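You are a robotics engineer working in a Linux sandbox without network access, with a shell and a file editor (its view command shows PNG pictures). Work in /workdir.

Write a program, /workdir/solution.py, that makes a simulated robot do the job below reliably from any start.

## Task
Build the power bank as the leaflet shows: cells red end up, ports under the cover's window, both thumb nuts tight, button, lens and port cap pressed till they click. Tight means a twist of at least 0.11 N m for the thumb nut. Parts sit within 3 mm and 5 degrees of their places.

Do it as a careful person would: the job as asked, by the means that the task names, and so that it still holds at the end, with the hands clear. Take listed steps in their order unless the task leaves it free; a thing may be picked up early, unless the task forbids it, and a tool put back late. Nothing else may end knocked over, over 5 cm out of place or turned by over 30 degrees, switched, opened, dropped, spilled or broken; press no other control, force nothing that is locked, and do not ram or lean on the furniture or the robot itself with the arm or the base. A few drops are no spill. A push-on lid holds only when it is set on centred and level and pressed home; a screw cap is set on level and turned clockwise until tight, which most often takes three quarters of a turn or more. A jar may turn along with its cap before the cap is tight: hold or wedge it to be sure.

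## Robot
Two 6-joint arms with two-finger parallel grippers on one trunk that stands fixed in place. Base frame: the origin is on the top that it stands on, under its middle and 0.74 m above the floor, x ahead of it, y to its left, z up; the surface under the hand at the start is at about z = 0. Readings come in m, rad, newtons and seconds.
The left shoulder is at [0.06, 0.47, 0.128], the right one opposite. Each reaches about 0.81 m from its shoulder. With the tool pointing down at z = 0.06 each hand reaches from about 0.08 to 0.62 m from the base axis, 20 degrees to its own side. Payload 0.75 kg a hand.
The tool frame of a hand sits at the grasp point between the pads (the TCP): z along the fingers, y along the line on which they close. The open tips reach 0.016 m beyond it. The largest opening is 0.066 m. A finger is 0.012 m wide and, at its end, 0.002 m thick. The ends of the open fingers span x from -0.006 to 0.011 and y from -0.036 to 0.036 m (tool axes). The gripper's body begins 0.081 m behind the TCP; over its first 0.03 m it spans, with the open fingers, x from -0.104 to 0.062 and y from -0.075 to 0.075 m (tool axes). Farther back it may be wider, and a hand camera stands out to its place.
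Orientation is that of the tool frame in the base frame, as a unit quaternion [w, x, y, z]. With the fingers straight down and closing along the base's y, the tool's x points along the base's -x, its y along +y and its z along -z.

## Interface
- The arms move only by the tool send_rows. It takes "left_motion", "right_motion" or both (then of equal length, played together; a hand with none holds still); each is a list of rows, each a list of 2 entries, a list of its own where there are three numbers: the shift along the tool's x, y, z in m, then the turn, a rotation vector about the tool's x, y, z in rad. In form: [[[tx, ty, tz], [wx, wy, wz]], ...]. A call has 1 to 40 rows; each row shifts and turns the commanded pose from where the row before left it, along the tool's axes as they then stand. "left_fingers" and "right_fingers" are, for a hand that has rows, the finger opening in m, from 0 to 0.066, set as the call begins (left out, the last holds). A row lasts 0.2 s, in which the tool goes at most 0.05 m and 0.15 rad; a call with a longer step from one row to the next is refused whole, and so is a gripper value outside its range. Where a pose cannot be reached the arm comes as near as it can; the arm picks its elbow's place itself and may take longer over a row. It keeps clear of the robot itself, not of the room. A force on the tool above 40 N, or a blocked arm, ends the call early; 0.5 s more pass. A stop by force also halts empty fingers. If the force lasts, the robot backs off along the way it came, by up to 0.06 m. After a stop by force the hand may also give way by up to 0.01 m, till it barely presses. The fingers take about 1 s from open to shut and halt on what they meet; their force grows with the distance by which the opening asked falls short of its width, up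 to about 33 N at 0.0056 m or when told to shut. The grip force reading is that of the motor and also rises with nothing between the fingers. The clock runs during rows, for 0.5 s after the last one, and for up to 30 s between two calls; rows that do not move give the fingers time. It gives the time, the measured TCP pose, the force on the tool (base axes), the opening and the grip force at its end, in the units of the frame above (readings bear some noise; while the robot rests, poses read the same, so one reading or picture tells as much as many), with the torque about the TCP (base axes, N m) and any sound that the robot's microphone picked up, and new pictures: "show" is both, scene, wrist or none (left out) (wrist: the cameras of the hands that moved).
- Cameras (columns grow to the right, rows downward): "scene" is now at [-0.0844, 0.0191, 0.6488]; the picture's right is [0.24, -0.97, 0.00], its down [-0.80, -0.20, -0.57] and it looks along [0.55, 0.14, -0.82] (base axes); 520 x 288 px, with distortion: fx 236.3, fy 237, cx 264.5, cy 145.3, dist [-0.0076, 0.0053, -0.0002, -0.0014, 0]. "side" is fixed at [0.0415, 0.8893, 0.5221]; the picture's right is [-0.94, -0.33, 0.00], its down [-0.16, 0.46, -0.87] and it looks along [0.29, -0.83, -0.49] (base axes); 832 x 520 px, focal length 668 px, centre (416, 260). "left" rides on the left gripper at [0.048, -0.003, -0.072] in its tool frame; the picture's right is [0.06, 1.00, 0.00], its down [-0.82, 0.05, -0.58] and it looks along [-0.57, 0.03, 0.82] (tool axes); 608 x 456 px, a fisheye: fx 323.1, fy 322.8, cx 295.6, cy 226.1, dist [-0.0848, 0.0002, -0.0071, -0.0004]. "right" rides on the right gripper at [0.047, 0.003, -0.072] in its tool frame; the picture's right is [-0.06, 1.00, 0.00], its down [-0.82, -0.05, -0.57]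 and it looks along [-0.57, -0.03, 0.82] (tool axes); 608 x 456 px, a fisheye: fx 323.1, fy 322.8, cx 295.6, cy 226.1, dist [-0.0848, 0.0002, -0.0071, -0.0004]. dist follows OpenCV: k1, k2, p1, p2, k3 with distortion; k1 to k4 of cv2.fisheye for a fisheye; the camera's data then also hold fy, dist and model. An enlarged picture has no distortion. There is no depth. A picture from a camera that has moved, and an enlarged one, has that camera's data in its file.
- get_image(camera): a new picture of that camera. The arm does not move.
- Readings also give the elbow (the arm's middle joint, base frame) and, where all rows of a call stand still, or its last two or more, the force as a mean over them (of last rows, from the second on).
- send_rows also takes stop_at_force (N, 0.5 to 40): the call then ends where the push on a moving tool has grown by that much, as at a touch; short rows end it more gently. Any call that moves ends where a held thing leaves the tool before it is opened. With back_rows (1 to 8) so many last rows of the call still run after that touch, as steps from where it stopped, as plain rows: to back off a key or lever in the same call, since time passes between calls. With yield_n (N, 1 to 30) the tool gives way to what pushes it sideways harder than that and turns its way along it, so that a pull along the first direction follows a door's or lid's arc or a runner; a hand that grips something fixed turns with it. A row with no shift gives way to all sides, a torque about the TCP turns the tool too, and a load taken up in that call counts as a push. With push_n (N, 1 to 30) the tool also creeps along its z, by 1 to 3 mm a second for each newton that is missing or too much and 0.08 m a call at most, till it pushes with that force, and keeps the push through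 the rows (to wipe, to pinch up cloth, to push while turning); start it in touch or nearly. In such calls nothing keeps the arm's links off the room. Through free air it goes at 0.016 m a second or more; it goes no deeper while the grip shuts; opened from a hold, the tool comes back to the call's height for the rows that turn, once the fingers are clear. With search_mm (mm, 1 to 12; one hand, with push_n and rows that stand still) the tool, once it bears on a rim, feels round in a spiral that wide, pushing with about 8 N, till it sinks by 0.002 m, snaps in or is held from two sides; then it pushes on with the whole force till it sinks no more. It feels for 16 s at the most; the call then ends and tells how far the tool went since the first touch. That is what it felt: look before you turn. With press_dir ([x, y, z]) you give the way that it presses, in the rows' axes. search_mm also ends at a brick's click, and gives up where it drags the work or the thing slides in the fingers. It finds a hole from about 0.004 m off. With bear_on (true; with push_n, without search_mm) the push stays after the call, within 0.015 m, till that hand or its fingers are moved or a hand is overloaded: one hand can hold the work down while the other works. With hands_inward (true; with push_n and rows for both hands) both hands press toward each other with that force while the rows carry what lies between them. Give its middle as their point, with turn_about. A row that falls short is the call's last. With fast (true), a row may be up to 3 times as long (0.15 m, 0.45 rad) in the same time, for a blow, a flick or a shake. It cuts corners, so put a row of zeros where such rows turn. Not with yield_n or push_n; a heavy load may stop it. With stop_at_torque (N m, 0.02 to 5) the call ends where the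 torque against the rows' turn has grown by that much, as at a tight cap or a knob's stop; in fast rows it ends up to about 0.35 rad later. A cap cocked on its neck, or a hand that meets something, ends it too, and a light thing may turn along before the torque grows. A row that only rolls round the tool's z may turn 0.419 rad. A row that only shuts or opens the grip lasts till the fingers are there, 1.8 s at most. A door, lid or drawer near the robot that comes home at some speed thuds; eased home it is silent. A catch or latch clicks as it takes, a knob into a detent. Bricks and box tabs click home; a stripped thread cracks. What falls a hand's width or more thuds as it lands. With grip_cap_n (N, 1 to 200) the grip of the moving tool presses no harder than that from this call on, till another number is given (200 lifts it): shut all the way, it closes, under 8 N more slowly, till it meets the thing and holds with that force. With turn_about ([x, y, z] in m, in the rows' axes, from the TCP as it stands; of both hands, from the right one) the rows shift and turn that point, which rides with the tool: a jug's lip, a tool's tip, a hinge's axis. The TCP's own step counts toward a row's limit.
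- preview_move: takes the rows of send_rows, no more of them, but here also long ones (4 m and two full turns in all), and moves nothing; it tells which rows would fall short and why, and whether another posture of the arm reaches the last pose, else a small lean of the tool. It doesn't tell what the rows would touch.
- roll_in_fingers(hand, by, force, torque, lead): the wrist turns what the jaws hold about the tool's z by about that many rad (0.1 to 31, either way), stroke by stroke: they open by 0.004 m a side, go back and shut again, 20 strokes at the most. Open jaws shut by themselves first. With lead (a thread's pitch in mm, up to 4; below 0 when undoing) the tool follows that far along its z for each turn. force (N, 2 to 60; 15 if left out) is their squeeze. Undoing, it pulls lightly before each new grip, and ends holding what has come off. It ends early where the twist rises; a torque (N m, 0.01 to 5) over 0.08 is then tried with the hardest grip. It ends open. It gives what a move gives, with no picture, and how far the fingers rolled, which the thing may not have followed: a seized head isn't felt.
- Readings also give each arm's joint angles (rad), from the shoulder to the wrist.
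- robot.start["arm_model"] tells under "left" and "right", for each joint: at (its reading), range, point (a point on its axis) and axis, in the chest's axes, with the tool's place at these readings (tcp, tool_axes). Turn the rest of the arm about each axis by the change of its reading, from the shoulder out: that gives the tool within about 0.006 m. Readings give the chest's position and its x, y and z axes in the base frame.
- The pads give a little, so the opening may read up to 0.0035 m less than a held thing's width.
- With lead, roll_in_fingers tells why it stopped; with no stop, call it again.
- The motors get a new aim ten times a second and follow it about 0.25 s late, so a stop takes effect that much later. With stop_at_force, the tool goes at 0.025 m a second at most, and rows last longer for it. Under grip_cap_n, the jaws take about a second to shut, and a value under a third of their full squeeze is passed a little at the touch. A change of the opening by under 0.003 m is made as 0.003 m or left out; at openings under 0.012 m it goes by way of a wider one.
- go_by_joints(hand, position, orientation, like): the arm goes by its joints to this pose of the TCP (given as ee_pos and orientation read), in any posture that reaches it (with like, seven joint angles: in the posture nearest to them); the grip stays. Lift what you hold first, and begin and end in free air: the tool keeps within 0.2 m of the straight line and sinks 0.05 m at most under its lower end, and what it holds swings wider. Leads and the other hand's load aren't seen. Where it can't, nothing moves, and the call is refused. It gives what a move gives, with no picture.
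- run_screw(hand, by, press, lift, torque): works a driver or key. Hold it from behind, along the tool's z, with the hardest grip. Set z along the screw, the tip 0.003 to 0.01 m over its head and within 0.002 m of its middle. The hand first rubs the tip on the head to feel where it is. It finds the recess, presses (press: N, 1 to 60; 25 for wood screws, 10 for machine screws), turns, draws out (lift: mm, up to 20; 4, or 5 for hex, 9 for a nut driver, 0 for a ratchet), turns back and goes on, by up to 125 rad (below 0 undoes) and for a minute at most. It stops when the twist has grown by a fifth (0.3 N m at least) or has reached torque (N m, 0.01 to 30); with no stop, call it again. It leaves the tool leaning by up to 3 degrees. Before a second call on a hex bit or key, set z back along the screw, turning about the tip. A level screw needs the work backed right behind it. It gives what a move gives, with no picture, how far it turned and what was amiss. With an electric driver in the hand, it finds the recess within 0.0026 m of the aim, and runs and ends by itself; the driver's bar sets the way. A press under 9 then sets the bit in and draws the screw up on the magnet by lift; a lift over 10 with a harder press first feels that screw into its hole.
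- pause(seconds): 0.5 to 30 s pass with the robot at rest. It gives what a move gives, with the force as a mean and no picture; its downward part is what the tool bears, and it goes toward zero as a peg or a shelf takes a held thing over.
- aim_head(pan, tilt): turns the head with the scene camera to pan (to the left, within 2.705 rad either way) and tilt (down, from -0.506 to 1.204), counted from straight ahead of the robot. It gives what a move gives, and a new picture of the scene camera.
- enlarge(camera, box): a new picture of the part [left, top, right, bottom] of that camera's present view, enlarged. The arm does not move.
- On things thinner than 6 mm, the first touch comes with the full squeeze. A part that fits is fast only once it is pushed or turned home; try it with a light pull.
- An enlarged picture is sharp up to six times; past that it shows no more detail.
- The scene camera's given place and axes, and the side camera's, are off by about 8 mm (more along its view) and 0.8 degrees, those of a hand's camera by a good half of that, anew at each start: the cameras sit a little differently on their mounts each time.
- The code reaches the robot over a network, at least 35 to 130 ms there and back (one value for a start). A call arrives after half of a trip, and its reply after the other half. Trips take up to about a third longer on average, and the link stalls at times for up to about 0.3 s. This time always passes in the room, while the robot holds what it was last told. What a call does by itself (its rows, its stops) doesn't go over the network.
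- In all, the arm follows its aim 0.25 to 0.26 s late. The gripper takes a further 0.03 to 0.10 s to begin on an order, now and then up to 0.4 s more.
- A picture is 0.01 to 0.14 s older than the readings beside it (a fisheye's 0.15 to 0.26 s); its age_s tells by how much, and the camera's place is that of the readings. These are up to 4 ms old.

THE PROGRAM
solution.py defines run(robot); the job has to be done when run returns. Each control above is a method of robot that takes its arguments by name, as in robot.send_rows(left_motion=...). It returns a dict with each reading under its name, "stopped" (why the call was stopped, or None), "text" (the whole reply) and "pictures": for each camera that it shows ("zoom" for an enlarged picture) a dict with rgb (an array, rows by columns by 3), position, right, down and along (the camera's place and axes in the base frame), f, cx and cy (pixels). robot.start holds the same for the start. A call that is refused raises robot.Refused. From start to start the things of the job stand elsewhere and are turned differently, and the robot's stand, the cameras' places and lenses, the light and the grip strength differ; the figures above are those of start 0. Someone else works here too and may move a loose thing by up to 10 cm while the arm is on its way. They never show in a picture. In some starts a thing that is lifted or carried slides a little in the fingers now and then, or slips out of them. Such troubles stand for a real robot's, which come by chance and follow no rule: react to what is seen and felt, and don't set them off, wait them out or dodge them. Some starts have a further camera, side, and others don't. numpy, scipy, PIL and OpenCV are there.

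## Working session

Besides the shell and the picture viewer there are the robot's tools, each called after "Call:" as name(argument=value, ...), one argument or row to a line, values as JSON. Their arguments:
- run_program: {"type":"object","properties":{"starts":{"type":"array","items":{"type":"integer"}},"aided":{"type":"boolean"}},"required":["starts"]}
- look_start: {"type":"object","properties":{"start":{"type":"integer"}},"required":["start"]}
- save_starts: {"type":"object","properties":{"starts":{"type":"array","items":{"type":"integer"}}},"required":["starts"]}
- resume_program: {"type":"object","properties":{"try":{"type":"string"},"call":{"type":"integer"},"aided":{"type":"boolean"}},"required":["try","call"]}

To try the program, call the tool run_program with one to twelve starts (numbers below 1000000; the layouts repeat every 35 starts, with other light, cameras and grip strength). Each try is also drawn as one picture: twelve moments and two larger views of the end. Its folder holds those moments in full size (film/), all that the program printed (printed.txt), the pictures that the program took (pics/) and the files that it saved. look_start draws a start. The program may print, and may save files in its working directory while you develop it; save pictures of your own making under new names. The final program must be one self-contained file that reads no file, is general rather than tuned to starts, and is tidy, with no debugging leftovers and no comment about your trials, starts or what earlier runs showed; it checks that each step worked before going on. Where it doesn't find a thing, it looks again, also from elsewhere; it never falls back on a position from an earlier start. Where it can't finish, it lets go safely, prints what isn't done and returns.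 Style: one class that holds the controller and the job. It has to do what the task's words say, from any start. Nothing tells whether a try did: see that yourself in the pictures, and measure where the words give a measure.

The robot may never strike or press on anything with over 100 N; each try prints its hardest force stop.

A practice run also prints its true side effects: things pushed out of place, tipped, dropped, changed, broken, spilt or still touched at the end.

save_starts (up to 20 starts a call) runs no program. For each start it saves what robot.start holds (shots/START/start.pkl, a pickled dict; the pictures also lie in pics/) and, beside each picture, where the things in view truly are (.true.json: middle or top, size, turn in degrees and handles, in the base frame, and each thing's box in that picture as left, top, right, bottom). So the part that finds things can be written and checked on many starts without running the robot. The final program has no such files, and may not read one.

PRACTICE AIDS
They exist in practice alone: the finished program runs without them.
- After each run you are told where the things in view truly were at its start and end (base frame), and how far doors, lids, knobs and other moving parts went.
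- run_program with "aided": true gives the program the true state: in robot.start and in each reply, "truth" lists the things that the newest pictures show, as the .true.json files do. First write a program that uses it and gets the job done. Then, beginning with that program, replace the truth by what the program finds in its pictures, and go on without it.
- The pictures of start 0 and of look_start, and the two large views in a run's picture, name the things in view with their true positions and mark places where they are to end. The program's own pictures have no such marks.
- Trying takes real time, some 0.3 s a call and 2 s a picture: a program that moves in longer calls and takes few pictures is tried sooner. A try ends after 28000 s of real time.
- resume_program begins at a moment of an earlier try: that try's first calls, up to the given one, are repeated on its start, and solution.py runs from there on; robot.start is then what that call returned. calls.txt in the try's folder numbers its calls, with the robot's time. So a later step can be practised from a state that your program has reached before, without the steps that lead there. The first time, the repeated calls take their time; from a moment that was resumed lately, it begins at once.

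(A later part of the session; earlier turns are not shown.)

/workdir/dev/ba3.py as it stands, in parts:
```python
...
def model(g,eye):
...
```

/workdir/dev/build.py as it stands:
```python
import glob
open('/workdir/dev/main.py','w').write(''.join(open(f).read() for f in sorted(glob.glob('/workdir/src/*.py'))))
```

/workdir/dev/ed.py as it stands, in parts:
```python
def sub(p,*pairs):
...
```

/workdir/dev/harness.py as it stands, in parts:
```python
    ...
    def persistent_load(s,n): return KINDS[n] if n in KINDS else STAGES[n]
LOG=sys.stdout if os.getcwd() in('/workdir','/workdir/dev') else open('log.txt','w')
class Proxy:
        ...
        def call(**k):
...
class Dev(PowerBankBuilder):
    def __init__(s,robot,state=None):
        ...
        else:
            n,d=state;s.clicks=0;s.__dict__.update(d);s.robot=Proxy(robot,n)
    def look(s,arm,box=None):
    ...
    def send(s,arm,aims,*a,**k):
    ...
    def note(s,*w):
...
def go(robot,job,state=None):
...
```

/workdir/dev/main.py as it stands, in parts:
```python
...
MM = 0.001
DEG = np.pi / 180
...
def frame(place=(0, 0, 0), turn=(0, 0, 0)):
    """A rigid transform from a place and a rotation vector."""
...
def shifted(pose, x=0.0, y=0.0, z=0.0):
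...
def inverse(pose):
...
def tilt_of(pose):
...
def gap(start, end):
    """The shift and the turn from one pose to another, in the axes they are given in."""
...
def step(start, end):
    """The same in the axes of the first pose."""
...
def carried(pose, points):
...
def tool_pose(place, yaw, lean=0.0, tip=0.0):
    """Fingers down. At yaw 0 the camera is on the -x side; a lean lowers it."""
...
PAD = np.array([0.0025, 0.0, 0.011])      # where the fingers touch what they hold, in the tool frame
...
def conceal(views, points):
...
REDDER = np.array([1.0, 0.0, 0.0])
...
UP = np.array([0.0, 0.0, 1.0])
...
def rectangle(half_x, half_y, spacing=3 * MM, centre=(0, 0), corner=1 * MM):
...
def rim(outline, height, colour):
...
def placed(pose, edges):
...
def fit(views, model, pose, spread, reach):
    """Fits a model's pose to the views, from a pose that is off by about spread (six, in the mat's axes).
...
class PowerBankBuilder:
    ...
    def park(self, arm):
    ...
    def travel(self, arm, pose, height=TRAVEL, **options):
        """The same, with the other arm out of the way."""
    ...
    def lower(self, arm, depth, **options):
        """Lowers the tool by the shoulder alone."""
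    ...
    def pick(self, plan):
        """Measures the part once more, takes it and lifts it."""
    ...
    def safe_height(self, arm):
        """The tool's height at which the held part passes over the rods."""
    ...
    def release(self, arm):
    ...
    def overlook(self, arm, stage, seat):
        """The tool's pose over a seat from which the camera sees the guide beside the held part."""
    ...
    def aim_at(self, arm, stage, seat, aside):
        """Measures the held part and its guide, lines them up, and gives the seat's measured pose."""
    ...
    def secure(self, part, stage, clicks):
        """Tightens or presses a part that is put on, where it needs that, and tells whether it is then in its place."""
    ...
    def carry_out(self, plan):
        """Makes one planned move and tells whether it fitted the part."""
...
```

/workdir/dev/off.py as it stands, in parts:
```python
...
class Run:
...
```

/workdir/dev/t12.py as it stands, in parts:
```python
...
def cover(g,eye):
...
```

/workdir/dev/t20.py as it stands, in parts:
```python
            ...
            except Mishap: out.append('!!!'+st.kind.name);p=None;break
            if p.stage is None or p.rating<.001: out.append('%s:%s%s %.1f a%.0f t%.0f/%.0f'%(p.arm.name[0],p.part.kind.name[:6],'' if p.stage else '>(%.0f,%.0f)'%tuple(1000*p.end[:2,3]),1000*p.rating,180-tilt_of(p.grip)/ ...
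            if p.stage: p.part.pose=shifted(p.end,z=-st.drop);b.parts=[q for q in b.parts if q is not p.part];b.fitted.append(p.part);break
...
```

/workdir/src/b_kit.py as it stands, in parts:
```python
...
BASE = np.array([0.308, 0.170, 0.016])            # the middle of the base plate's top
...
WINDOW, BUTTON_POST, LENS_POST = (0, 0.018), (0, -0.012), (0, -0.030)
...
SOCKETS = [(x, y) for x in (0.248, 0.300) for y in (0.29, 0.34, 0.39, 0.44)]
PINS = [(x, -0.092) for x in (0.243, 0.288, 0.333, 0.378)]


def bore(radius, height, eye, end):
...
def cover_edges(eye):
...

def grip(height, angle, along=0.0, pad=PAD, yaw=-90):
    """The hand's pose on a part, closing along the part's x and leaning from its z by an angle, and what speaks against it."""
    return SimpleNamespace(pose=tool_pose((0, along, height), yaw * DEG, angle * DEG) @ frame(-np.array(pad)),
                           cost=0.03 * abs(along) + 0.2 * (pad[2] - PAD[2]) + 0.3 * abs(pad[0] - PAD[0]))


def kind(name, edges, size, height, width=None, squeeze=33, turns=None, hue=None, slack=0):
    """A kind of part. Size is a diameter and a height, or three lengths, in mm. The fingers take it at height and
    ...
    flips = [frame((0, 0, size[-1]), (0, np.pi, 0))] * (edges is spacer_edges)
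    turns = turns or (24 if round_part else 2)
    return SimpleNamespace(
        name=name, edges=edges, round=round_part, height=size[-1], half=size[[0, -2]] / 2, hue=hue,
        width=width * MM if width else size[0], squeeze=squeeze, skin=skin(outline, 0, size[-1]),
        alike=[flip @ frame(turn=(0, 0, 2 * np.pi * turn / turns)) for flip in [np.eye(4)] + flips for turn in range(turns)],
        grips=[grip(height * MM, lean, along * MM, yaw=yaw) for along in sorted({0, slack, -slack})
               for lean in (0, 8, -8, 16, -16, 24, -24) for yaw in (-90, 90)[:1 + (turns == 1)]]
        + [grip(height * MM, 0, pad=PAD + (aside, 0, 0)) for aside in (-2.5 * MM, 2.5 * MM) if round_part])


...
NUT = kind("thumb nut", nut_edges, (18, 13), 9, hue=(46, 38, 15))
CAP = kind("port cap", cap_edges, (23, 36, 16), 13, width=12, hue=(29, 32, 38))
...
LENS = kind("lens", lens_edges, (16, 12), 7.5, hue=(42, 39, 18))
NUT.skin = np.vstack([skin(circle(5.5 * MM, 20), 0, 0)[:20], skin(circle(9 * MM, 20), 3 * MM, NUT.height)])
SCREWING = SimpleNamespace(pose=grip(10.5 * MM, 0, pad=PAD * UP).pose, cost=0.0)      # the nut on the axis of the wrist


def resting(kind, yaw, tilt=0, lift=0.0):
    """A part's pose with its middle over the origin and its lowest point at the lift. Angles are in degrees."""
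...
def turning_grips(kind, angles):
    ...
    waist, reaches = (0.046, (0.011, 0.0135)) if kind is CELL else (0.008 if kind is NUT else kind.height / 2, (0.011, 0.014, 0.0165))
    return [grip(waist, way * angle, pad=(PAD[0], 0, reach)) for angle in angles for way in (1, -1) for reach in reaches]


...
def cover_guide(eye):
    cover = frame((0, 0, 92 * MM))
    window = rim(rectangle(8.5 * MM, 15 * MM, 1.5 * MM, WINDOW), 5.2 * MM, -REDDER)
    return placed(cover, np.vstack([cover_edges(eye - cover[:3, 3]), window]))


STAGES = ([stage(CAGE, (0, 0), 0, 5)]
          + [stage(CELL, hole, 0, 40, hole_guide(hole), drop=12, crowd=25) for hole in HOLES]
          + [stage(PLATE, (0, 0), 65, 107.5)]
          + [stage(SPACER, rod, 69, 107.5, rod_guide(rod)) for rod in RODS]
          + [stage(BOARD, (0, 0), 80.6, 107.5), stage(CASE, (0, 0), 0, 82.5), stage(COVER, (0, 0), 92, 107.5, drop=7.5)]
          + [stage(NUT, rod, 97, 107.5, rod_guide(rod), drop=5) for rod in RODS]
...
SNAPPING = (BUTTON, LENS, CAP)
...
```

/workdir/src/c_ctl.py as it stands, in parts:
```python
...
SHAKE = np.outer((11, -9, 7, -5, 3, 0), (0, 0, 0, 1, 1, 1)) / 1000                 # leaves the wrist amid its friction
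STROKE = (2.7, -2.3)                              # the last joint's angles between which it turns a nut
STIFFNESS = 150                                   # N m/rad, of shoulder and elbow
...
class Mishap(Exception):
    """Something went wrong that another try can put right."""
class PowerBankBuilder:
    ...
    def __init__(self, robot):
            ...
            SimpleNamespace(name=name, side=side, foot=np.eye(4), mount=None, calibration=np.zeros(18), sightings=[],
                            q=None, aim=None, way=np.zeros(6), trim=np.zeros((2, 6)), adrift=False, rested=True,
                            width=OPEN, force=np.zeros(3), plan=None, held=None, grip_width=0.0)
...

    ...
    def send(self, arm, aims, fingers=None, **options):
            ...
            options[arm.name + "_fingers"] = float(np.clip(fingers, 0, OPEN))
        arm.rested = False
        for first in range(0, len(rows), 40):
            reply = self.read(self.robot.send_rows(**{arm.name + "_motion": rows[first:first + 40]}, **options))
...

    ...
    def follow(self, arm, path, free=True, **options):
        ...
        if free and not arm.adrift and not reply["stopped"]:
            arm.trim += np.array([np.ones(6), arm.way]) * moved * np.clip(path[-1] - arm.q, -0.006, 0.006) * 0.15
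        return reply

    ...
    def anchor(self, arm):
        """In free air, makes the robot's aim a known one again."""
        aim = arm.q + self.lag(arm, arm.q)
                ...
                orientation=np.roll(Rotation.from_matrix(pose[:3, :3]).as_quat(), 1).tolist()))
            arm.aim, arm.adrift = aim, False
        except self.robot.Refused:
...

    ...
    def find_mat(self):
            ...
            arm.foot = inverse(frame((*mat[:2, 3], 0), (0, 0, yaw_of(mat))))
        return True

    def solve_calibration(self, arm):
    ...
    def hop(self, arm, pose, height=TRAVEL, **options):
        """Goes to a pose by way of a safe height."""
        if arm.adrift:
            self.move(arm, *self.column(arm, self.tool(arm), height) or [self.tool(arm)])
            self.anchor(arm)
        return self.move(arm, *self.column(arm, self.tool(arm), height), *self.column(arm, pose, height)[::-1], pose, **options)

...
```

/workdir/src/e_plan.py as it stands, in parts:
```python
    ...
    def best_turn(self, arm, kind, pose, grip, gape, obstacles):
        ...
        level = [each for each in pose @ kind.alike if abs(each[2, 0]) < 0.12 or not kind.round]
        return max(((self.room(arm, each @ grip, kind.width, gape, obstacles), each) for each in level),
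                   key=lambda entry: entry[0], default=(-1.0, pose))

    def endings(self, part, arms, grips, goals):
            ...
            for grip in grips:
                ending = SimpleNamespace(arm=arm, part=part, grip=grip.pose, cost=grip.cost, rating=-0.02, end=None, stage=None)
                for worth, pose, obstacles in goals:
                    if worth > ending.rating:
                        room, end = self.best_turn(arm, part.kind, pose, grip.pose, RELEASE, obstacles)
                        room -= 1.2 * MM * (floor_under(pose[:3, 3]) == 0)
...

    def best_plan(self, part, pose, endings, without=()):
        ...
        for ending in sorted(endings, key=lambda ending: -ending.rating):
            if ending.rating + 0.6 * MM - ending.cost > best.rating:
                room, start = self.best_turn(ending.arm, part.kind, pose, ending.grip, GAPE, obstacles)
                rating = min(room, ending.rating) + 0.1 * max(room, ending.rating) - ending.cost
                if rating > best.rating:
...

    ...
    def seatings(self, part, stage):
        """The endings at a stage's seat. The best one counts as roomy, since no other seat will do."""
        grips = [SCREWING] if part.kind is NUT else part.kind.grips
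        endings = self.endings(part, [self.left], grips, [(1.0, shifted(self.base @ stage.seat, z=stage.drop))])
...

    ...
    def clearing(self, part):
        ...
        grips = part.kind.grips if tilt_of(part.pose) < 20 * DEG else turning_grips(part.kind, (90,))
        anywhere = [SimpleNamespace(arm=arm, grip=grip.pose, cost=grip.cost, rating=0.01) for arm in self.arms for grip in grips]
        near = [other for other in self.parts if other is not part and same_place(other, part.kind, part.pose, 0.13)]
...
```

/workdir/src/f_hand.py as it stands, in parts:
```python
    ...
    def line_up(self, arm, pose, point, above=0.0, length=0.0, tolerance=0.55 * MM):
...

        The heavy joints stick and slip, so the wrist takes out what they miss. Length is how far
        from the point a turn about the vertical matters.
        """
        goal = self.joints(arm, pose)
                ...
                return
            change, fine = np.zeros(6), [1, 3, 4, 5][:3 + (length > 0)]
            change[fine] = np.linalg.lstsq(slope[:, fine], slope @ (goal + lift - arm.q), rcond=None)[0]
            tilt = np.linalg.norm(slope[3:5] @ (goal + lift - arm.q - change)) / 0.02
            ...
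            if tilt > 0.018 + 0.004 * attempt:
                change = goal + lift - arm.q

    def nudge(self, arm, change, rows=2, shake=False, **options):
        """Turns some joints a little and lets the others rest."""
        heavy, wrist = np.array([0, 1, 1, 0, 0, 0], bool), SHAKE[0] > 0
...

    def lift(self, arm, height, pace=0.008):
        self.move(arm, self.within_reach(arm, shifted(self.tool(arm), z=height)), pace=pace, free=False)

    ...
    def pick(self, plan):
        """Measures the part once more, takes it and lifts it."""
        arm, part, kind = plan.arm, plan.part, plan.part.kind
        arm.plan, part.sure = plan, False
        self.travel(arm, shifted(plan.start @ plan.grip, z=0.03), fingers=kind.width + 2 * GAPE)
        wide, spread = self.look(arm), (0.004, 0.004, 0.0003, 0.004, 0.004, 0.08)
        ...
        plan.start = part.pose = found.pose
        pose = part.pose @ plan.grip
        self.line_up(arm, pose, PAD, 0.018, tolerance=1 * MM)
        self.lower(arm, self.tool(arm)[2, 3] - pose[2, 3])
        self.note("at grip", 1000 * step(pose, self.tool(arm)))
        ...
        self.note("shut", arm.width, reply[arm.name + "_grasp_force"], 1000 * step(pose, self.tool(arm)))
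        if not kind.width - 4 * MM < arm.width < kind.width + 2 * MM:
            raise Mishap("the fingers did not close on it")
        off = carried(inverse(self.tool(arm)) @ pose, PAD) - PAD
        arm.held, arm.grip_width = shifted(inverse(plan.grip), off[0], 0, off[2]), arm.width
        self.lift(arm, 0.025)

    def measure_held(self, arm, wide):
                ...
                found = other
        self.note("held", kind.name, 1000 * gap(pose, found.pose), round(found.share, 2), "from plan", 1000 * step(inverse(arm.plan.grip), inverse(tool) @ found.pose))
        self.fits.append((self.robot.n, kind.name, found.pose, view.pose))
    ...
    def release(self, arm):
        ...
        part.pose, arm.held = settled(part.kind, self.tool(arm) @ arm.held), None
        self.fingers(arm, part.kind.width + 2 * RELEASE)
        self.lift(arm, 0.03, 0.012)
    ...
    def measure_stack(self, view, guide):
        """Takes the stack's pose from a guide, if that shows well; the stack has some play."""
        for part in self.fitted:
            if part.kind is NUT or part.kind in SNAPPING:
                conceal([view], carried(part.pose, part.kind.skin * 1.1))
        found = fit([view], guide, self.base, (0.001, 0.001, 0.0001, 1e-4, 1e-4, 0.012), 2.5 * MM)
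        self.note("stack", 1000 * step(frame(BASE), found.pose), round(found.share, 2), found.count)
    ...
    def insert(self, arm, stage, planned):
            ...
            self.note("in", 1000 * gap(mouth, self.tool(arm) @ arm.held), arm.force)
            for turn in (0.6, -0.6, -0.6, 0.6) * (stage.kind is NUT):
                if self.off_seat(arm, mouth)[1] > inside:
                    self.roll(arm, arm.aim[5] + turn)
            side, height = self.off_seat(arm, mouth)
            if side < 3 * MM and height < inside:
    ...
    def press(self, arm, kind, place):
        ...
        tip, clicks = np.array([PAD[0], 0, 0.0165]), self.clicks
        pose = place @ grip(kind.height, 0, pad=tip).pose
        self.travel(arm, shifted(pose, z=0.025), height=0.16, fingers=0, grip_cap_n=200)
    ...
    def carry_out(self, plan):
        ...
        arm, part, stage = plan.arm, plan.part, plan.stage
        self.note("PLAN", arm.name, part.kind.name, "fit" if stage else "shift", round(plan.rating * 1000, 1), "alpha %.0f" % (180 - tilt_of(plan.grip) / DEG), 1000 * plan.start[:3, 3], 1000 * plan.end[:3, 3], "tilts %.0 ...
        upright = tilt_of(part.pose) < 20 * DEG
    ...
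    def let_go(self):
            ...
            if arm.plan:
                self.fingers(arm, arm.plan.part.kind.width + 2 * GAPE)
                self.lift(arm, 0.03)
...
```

View /workdir/tmp/a.jpg

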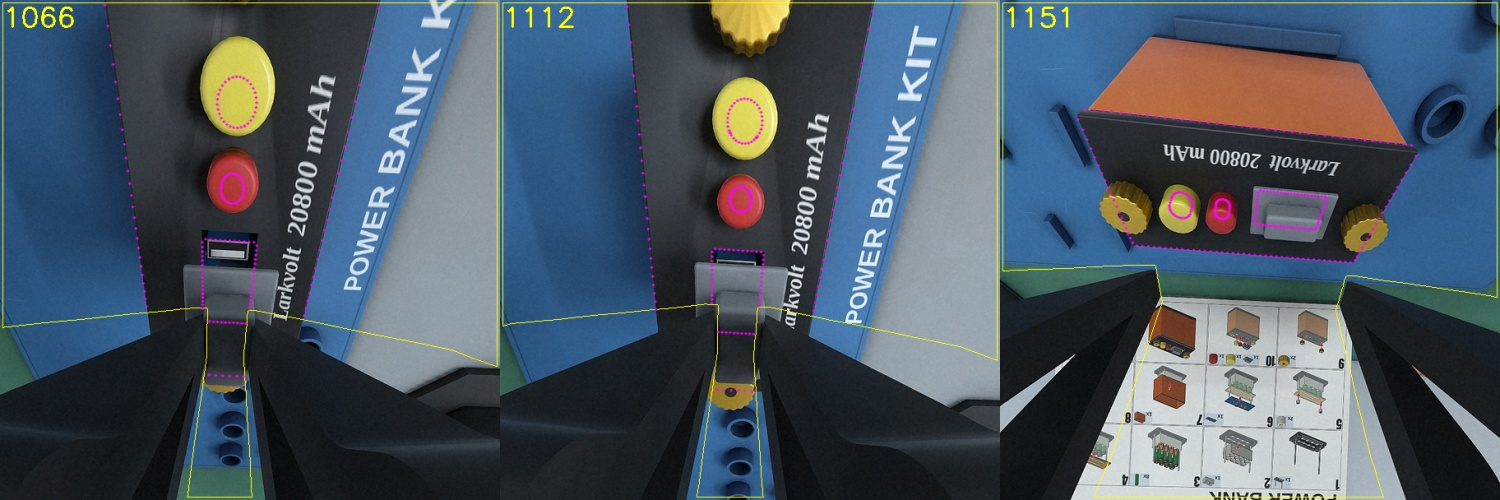

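```bash
cd /workdir && cat dev/ed.py && cat > tmp/e1.py <<'EOF'
import sys; sys.path.insert(0,'/workdir/dev')
from ed import *
sub('b_kit.py',
('''def grip(height, angle, along=0.0, pad=PAD, yaw=-90):
    """The hand's pose on a part, closing along the part's x and leaning from its z by an angle, and what speaks against it."""
    return SimpleNamespace(pose=tool_pose((0, along, height), yaw * DEG, angle * DEG) @ frame(-np.array(pad)),
''','''def grip(width, height, angle, along=0.0, pad=PAD, yaw=-90):
    """The hand's pose on a part, closing along the part's x and leaning from its z by an angle, and what speaks against it."""
    return SimpleNamespace(pose=tool_pose((0, along, height), yaw * DEG, angle * DEG) @ frame(-np.array(pad)), width=width,
'''),
('''    turns = turns or (24 if round_part else 2)
''','''    turns, width = turns or (24 if round_part else 2), width * MM if width else size[0]
'''),
('''        width=width * MM if width else size[0], squeeze''','''        width=width, squeeze'''),
('''        grips=[grip(height * MM, lean, along * MM, yaw=yaw) for along in sorted({0, slack, -slack})
               for lean in (0, 8, -8, 16, -16, 24, -24) for yaw in (-90, 90)[:1 + (turns == 1)]]
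        + [grip(height * MM, 0, pad''','''        grips=[grip(width, height * MM, lean, along * MM, yaw=yaw) for along in sorted({0, slack, -slack})
               for lean in LEANS for yaw in (-90, 90)[:1 + (turns == 1)]]
        + [grip(width, height * MM, 0, pad'''),
('''PINS = [(x, -0.092) for x in (0.243, 0.288, 0.333, 0.378)]
''','''PINS = [(x, -0.092) for x in (0.243, 0.288, 0.333, 0.378)]
LEANS = (0, 8, -8, 16, -16, 24, -24)              # of the hand on a part, in degrees
'''),
('''SCREWING = SimpleNamespace(pose=grip(10.5 * MM, 0, pad=PAD * UP).pose, cost=0.0)      # the nut on the axis of the wrist
''','''CAP.grips += [grip(24 * MM, 13 * MM, lean, yaw=0) for lean in LEANS]      # along its rib, to get it out of a tight place
SCREWING = grip(NUT.width, 10.5 * MM, 0, pad=PAD * UP)                    # the nut on the axis of the wrist
'''),
('''[grip(waist, way * angle''','''[grip(kind.width, waist, way * angle'''),
('''    cover = frame((0, 0, 92 * MM))
    window = rim(rectangle(8.5 * MM, 15 * MM, 1.5 * MM, WINDOW), 5.2 * MM, -REDDER)
    return placed(cover, np.vstack([cover_edges(eye - cover[:3, 3]), window]))
''','''    return placed(frame(92 * MM * UP), cover_edges(eye - 92 * MM * UP))
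'''))
sub('c_ctl.py',
('''adrift=False, rested=True,''','''adrift=False, unanchored=0, rested=True,'''),
('''        arm.rested = False
        for first''','''        arm.rested, arm.unanchored = False, arm.unanchored + 1
        for first'''),
('''-0.006, 0.006) * 0.15''','''-0.006, 0.006) * 0.08'''),
('''        """In free air, makes the robot's aim a known one again."""''','''        """In free air, makes the robot's aim a known one again; it creeps a little with every call."""'''),
('''            arm.aim, arm.adrift = aim, False''','''            arm.aim, arm.adrift, arm.unanchored = aim, False, 0'''),
('''        if arm.adrift:
            self.move(arm, *self.column(arm, self.tool(arm), height) or [self.tool(arm)])
            self.anchor(arm)
''','''        if arm.adrift or arm.unanchored > 25:
            rise = self.column(arm, self.tool(arm), height)
            if rise:
                self.move(arm, *rise)
            self.anchor(arm)
'''))
sub('e_plan.py',
('''self.room(arm, each @ grip, kind.width, gape, obstacles)''','''self.room(arm, each @ grip.pose, grip.width, gape, obstacles)'''),
('''part=part, grip=grip.pose, cost=grip.cost, rating=-0.02''','''part=part, grip=grip, rating=-0.02'''),
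('''pose, grip.pose, RELEASE''','''pose, grip, RELEASE'''),
('''ending.rating + 0.6 * MM - ending.cost''','''ending.rating + 0.6 * MM - ending.grip.cost'''),
('''max(room, ending.rating) - ending.cost''','''max(room, ending.rating) - ending.grip.cost'''),
('''[SCREWING] if part.kind is NUT else part.kind.grips''','''[SCREWING] if part.kind is NUT else [grip for grip in part.kind.grips if grip.width == part.kind.width]'''),
('''SimpleNamespace(arm=arm, grip=grip.pose, cost=grip.cost, rating=0.01)''','''SimpleNamespace(arm=arm, grip=grip, rating=0.01)'''))
sub('f_hand.py',
('''                return
            change, fine''','''                return True
            change, fine'''),
('''                change = goal + lift - arm.q

''','''                change = goal + lift - arm.q
        return miss < 2.5 * MM

'''),
('''        from the point a turn about the vertical matters.
''','''        from the point a turn about the vertical matters. Tells whether the tool got near.
'''),
('''shifted(plan.start @ plan.grip, z=0.03), fingers=kind.width + 2 * GAPE)''','''shifted(plan.start @ plan.grip.pose, z=0.03), fingers=width + 2 * GAPE)'''),
('''        arm, part, kind = plan.arm, plan.part, plan.part.kind
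''','''        arm, part, kind, width = plan.arm, plan.part, plan.part.kind, plan.grip.width
'''),
('''        pose = part.pose @ plan.grip
        self.line_up(arm, pose, PAD, 0.018, tolerance=1 * MM)
''','''        pose = part.pose @ plan.grip.pose
        if not self.line_up(arm, pose, PAD, 0.018, tolerance=1 * MM):
            raise Mishap("the hand does not get over it")
'''),
('''kind.width - 4 * MM < arm.width < kind.width + 2 * MM''','''width - 4 * MM < arm.width < width + 2 * MM'''),
('''shifted(inverse(plan.grip), off[0]''','''shifted(inverse(plan.grip.pose), off[0]'''),
('''step(inverse(arm.plan.grip), inverse''','''step(inverse(arm.plan.grip.pose), inverse'''),
('''self.fingers(arm, part.kind.width + 2 * RELEASE)''','''self.fingers(arm, arm.plan.grip.width + 2 * RELEASE)'''),
('''self.fingers(arm, arm.plan.part.kind.width + 2 * GAPE)''','''self.fingers(arm, arm.plan.grip.width + 2 * GAPE)'''),
('''grip(kind.height, 0, pad=tip)''','''grip(0.0, kind.height, 0, pad=tip)'''),
('''(180 - tilt_of(plan.grip) / DEG)''','''(180 - tilt_of(plan.grip.pose) / DEG)'''),
('''tilt_of(plan.start @ plan.grip)''','''tilt_of(plan.start @ plan.grip.pose)'''),
('''tilt_of(plan.end @ plan.grip)''','''tilt_of(plan.end @ plan.grip.pose)'''),
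('''        for part in self.fitted:
            if part.kind is NUT or part.kind in SNAPPING:
                conceal([view], carried(part.pose, part.kind.skin * 1.1))
        found = fit([view], guide, self.base''','''        def model(eye):
            edges = guide(eye)
            for stage in STAGES[:len(self.fitted)]:
                if stage.kind in SNAPPING:
                    beside = np.linalg.norm(edges[:, :2] - stage.seat[:2, 3], axis=1) > stage.kind.half[0]
                    edges = np.vstack([edges[beside], placed(stage.seat, stage.kind.edges(eye - stage.seat[:3, 3]))])
            return edges

        for part in self.fitted:
            if part.kind is NUT:
                conceal([view], carried(part.pose, NUT.skin * 1.1))
        found = fit([view], model, self.base'''),
('''            for turn in (0.6, -0.6, -0.6, 0.6) * (stage.kind is NUT):
                if self.off_seat(arm, mouth)[1] > inside:
                    self.roll(arm, arm.aim[5] + turn)
''','''            for radius in STIRS:
                if self.off_seat(arm, mouth)[1] > inside:
                    self.stir(arm, radius)
                    self.note("stir", 1000 * gap(mouth, self.tool(arm) @ arm.held), arm.force)
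'''),
('''    def lift(self''','''    def stir(self, arm, radius):
        """Circles the tool by the wrist, out to a radius and back, while the shoulder keeps its push."""
        angles = np.linspace(0, 4 * np.pi, 17)
        spiral = radius * np.minimum(1.5 * np.sin(angles / 4), 1)[:, None] * np.c_[np.cos(angles), np.sin(angles)]
        self.send(arm, arm.aim + spiral[1:] @ np.eye(6)[3:5])

    def lift(self'''))
sub('c_ctl.py',('''STROKE = ''','''STIRS = (0.01, 0.018)                             # rad, by which the wrist circles a part that rests on its guide
STROKE = '''))
EOF
python3 tmp/e1.py && python3 dev/build.py && sed -i 's/tilt_of(p.grip)/tilt_of(p.grip.pose)/; s/@p.grip)/@p.grip.pose)/g' dev/t20.py && sed -i 's/s.clicks=0;s.__dict__.update(d)/s.clicks=0;s.__dict__.update(d);[a.__dict__.setdefault("unanchored",99) for a in s.arms]/' dev/harness.py && cat dev/off.py && cat > dev/t31.py <<'EOF'
from off import *
r=Run('023_start0');b=r.b;b.arms=r.arms;b.left,b.right=b.arms;b.base=frame(BASE);b.note=lambda *w:None
rng=np.random.default_rng(0)
for s in range(40):
    o=rng.choice([-.05,0,.05,.1])
    for a in b.arms: a.foot=frame((0,-o,0));a.calibration=np.zeros(18)
    k,i=((CAP,19),(LENS,18))[s%4==0]
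    b.fitted=[SimpleNamespace(kind=st.kind,pose=b.base@st.seat) for st in STAGES[:i]]
    x,y,yaw=rng.uniform(.365,.40),rng.uniform(.09,.21),rng.uniform(0,180)
    b.parts=[SimpleNamespace(kind=k,sure=True,pose=shifted(resting(k,yaw),x,y,.008))];out=[]
    for j in range(4):
        try: p=b.plan(STAGES[i])
        except Mishap: out.append('!!!');break
        out.append('%s:%s %.1f w%.0f a%.0f'%(p.arm.name[0],'fit' if p.stage else '>(%.0f,%.0f)'%tuple(1000*p.end[:2,3]),1000*p.rating,1000*p.grip.width,180-tilt_of(p.grip.pose)/DEG))
        if p.stage: break
        p.part.pose=p.end
    print(k.name,o,'%.0f %.0f y%.0f'%(1000*x,1000*y,yaw),' | '.join(out),flush=True)
EOF
cd dev && python3 t31.py
```

```text
def sub(p,*pairs):
    p='/workdir/src/'+p;s=open(p).read()
    for a,b in pairs:
        assert s.count(a)==1,(p,a,s.count(a))
        s=s.replace(a,b)
    open(p,'w').write(s)
def cut(p,a,b,new):
    p='/workdir/src/'+p;s=open(p).read();i=s.index(a);j=s.index(b,i+1) if b else len(s);open(p,'w').write(s[:i]+new+s[j:])
import sys,glob,json,pickle,os,time;sys.path.insert(0,'/workdir/dev')
from main import *
from harness import Un,KINDS
from mont import mont
np.set_printoptions(precision=2,suppress=True,linewidth=200)
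class Run:
    def __init__(s,d):
        s.d=d=d if '/' in d else sorted(glob.glob('/workdir/runs/'+d))[-1];s.__dict__.update(Un(open(d+'/dev.pkl','rb')).load());s.b=PowerBankBuilder.__new__(PowerBankBuilder);s.arm={a.name:a for a in s.arms};s.look={l['n']:l for l in s.looks}
        fs=sorted(glob.glob(d+'/pics/*.png'),key=lambda f:int(os.path.basename(f).split('_')[0]));ns=[c[0] for c in s.calls if c[1] in('get_image','enlarge','aim_head')];s.files=dict(zip(ns[::-1],fs[::-1]))
        s.start=int(d.split('start')[-1].split('_')[0])
    def pic(s,n):
        f=s.files[n];p=json.load(open(f[:-4]+'.json'));p['rgb']=cv2.imread(f)[...,::-1].copy();return p
    def view(s,n,final=True):
        l=s.look[n];a=s.arm[l['arm']];m=s.b.mount(a);pose=s.b.tool(a,l['q'])@m if final else l['pose']
        for q,c,_ in a.sightings:
            if final and np.allclose(q,l['q']): pose=c
        v=make_view(s.pic(n),pose,[carried(inverse(m),c) for c in finger_points(l['width'])]);v.centre=l['centre'];v.n=n;v.tool=pose@inverse(m);return v
    def truth(s):
        th=json.load(open(f'/workdir/shots/{s.start%35}/pics/000_scene.true.json'))['things']
        o=[x for x in th if x['name']=='contact plate'][0]['centre'][1]-.01
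        for x in th: x['centre'][1]-=o
        return th
def draw(v,model=None,pose=None,scale=1,im=None,col=(255,0,255),mask=False):
    if im is None: im=cv2.resize(v.rgb[...,::-1],None,fx=scale,fy=scale,interpolation=cv2.INTER_CUBIC)
    if mask:
        for c in cv2.findContours(v.clear,cv2.RETR_LIST,cv2.CHAIN_APPROX_NONE)[0]: cv2.polylines(im,[(c*scale).astype(np.int32)],True,(0,255,255),1)
    if model is not None:
        e,p,n=edges_in(v,model,np.eye(4) if pose is None else pose)
        for q in p: cv2.circle(im,tuple(np.round(((q+.5)*scale-.5)*8).astype(int)),8,col,-1,cv2.LINE_AA,3)
    return im
def plan_view(v,z,lo,hi,g):
    p=grid(lo,hi,g,z);return (*mosaic([v],p),p)
def ortho(v,c,z,w,h,grain,gain=1):
    im,ok,_=plan_view(v,z,(c[0]-w/2,c[1]-h/2),(c[0]+w/2,c[1]+h/2),grain);return np.clip(im[::-1,::-1,::-1]*gain*(.5+.5*ok[::-1,::-1,None]),0,255).astype(np.uint8)

def recal(r,ns=None):
    for a in r.arms:
        ls=[l for l in r.looks if l['arm']==a.name and l['box'] is None];vs=[r.view(l['n']) for l in ls];a.sightings=[]
        for l,v in zip(ls,vs):
            a.q=l['q'];r.b.look=lambda arm:v;r.b.sight_mat(a,np.eye(18)*1e-9)
        r.b.solve_calibration(a);r.b.solve_calibration(a)
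        print(a.name,len(a.sightings),np.array([gap(r.b.tool(a,q)@r.b.mount(a),cam) for q,cam,w in a.sightings]).std(0)*1000);a.sightings=[]
lens 0.1 374 95 y3 l:fit 0.5 w16 a16
port cap 0.05 393 200 y109 l:fit 4.4 w12 a16
port cap 0.1 384 202 y147 l:fit 2.0 w12 a24
port cap 0.05 365 193 y6 l:>(350,430) 4.2 w24 a24 | l:fit 5.5 w12 a0
lens 0.1 371 194 y97 l:fit -1.0 w16 a16
port cap 0.05 375 141 y5 l:>(380,400) 4.6 w24 a24 | l:fit 5.5 w12 a0
port cap -0.05 388 168 y111 l:fit 4.0 w12 a24
port cap -0.05 378 210 y177 l:>(380,410) 4.5 w24 a24 | l:fit 5.5 w12 a0
lens 0.0 388 173 y70 l:fit 0.5 w16 a16
port cap 0.05 370 177 y95 l:fit 4.1 w12 a24
port cap 0.0 382 197 y168 l:>(290,-50) 4.5 w24 a24 | l:fit 4.8 w12 a8
port cap 0.0 378 159 y58 l:>(380,410) -1.1 w12 a16 | l:fit 5.6 w12 a0
lens 0.05 377 137 y160 l:fit 0.5 w16 a16
port cap 0.05 373 165 y15 l:>(370,-50) 4.3 w24 a24 | l:fit 4.8 w12 a0
port cap 0.0 393 119 y158 l:>(370,10) 4.6 w24 a16 | l:fit 5.0 w12 a0
port cap 0.1 367 130 y27 l:>(290,10) 1.4 w24 a24 | l:fit 4.8 w12 a8
lens 0.1 393 118 y9 l:fit 2.7 w16 a8
port cap 0.0 379 114 y16 l:fit 1.8 w12 a24
port cap 0.05 375 171 y36 l:>(370,-50) 2.1 w24 a24 | l:fit 4.8 w12 a0
port cap 0.05 398 134 y19 l:fit 4.1 w12 a24
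lens 0.05 397 143 y172 l:fit 2.7 w16 a8
port cap 0.05 382 141 y112 l:fit 4.3 w12 a16
port cap 0.0 398 145 y136 l:fit 4.1 w12 a16
port cap 0.1 382 154 y141 l:>(290,10) -0.8 w12 a24 | l:fit 5.3 w12 a0
lens -0.05 391 175 y168 l:fit 2.4 w16 a8
port cap 0.0 369 177 y167 l:>(350,410) 4.3 w24 a24 | l:fit 5.5 w12 a0
port cap 0.05 366 194 y177 l:>(350,430) 4.3 w24 a24 | l:fit 5.5 w12 a0
port cap 0.1 399 108 y175 l:fit 4.0 w12 a24
lens 0.0 394 148 y42 l:fit 2.7 w16 a8
port cap 0.1 393 201 y48 l:fit 4.0 w12 a16
port cap 0.0 380 202 y7 l:>(290,-50) 4.5 w24 a24 | l:fit 4.8 w12 a8
port cap 0.05 391 164 y5 l:>(290,10) 5.0 w24 a16 | l:fit 4.8 w12 a8
lens 0.1 366 181 y92 l:fit -1.6 w16 a24
port cap 0.05 398 98 y151 l:fit 1.6 w12 a24
port cap 0.05 377 142 y174 l:>(370,-50) 4.5 w24 a24 | l:fit 4.8 w12 a0
port cap -0.05 385 121 y44 l:fit 1.7 w12 a16
lens -0.05 373 105 y52 l:fit 0.2 w16 a16
port cap 0.1 386 156 y146 l:>(380,360) 1.7 w24 a16 | l:fit 5.5 w12 a0
port cap -0.05 375 140 y147 l:>(430,160) 1.7 w24 a24 | l:fit 5.6 w12 a0
port cap 0.05 387 205 y66 l:fit 3.3 w12 a16
```

```bash
cd /workdir && cat > tmp/e1.py <<'EOF'
import sys; sys.path.insert(0,'/workdir/dev')
from ed import *
sub('b_kit.py',
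('''grips=[grip(width, height * MM, lean, along * MM, yaw=yaw) for along in sorted({0, slack, -slack})
               for lean in LEANS for yaw''','''grips=[grip(width, (height + (height > 5) * abs(lean) / 16) * MM, lean, along * MM, yaw=yaw)
               for along in sorted({0, slack, -slack}) for lean in LEANS for yaw'''),
('''grip(24 * MM, 13 * MM, lean''','''grip(24 * MM, (13 + abs(lean) / 16) * MM, lean'''))
EOF
python3 tmp/e1.py && python3 dev/build.py && cat > solution.py <<'EOF'
import sys; sys.path.insert(0,'/workdir/dev')
from harness import *
def trial(b,stage):
    while True:
        plan=b.plan(stage)
        if plan.stage: break
        b.carry_out(plan)
    arm=plan.arm;b.pick(plan);planned=plan.end
    for aside in np.array([(0,0),(1,0),(0,1),(-1.6,0),(0,-1.6),(1.6,1.6),(-2,1.5)])*MM:
        b.travel(arm,b.overlook(arm,stage,planned),b.safe_height(arm))
        seat=b.aim_at(arm,stage,planned,aside);mouth=shifted(seat,z=stage.entry)
        b.lower(arm,b.off_seat(arm,mouth)[1]+.007);b.note('IN',aside*1000,1000*gap(mouth,b.tool(arm)@arm.held),arm.force)
        for r in (.01,.018,.026):
            b.stir(arm,r);b.note('STIR',r,1000*gap(mouth,b.tool(arm)@arm.held),arm.force)
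            if b.off_seat(arm,mouth)[1]<-.5*stage.entry-.001: break
        b.lift(arm,.01+stage.crowd-b.off_seat(arm,mouth)[1])
    clicks=b.clicks;b.insert(arm,stage,planned);b.release(arm);print(b.secure(plan.part,stage,clicks))
    b.parts=[p for p in b.parts if p is not plan.part];b.fitted.append(plan.part)
def job(b):
    for a in b.arms: a.trim[:]=0
    for st in STAGES[17:]: trial(b,st)
    b.park(b.left)
def run(robot): go(robot,job,'/workdir/runs/037_start40/ck_17.pkl')
EOF
```

```text
(no output)
```

Call:
resume_program(
  try="037_start40",
  call=968,
)

```text
start 40: the program ran to its end; ended at 2520 s after 632 calls; force stops 0; side effects: bank bung is still touched; picture: runs/038_start40/film.png
truly, at the start (base frame, m): cell cage middle [0.418, 0.27, 0.028], turned -90.0 degrees; cell middle [0.215, 0.432, 0.041], turned 95.0 degrees; cell middle [0.248, 0.39, 0.041], turned -90.0 degrees; cell middle [0.248, 0.34, 0.041], turned -90.0 degrees; cell middle [0.285, 0.263, 0.041], turned -109.0 degrees; cell middle [0.3, 0.44, 0.041], turned -90.0 degrees; cell middle [0.3, 0.39, 0.041], turned -90.0 degrees; cell middle [0.3, 0.34, 0.041], turned -90.0 degrees; cell middle [0.329, 0.26, 0.041], turned 176.0 degrees; contact plate middle [0.251, 0.01, 0.022], turned -90.0 degrees; spacer middle [0.225, -0.074, 0.014], turned -112.0 degrees; spacer middle [0.209, -0.115, 0.014], turned 72.0 degrees; charger board middle [0.331, 0.01, 0.026], turned -90.0 degrees; orange case middle [0.413, 0.405, 0.054], turned -90.0 degrees; top cover middle [0.418, 0.01, 0.026], turned -90.0 degrees; thumb nut middle [0.305, -0.127, 0.015], turned 5.0 degrees
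truly, at the end (base frame, m): cell cage middle [0.309, 0.171, 0.036], turned -90.0 degrees; cell middle [0.319, 0.16, 0.049], turned 11.0 degrees; cell middle [0.298, 0.139, 0.049], turned -72.0 degrees; cell middle [0.298, 0.16, 0.049], turned -101.0 degrees; cell middle [0.298, 0.182, 0.049], turned -133.0 degrees; cell middle [0.319, 0.139, 0.049], turned 158.0 degrees; cell middle [0.319, 0.182, 0.049], turned -162.0 degrees; cell middle [0.32, 0.203, 0.049], turned -131.0 degrees; cell middle [0.299, 0.203, 0.049], turned 12.0 degrees; contact plate middle [0.308, 0.171, 0.083], turned -90.0 degrees; spacer middle [0.309, 0.223, 0.091], turned 33.0 degrees; spacer middle [0.308, 0.119, 0.091], turned 49.0 degrees; charger board middle [0.308, 0.171, 0.103], turned -90.0 degrees; orange case middle [0.308, 0.171, 0.062], turned -90.0 degrees; top cover middle [0.308, 0.171, 0.113], turned -90.0 degrees; thumb nut middle [0.309, 0.223, 0.119], turned -44.0 degrees
True
True
1469 stage 19 JAM
1496 stage 19 JAM
1523 stage 19 JAM
1544 stage 19 JAM
1571 stage 19 JAM
1598 stage 19 JAM
Traceback (most recent call last):
  File "/workdir/dev/harness.py", line 52, in go
    try: job(b)
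         ~~~^^^
  File "solution.py", line 21, in job
    for st in STAGES[17:]: trial(b,st)
                           ~~~~~^^^^^^
  File "solution.py", line 17, in trial
    clicks=b.clicks;b.insert(arm,stage,planned);b.release(arm);print(b.secure(plan.part,stage,clicks))
                    ~~~~~~~~^^^^^^^^^^^^^^^^^^^
  File "/workdir/dev/main.py", line 1455, in insert
    raise Mishap("it does not go in")
main.Mishap: it does not go in

fitted 19 cpu 14.4 clock 2520 calls 1600
```

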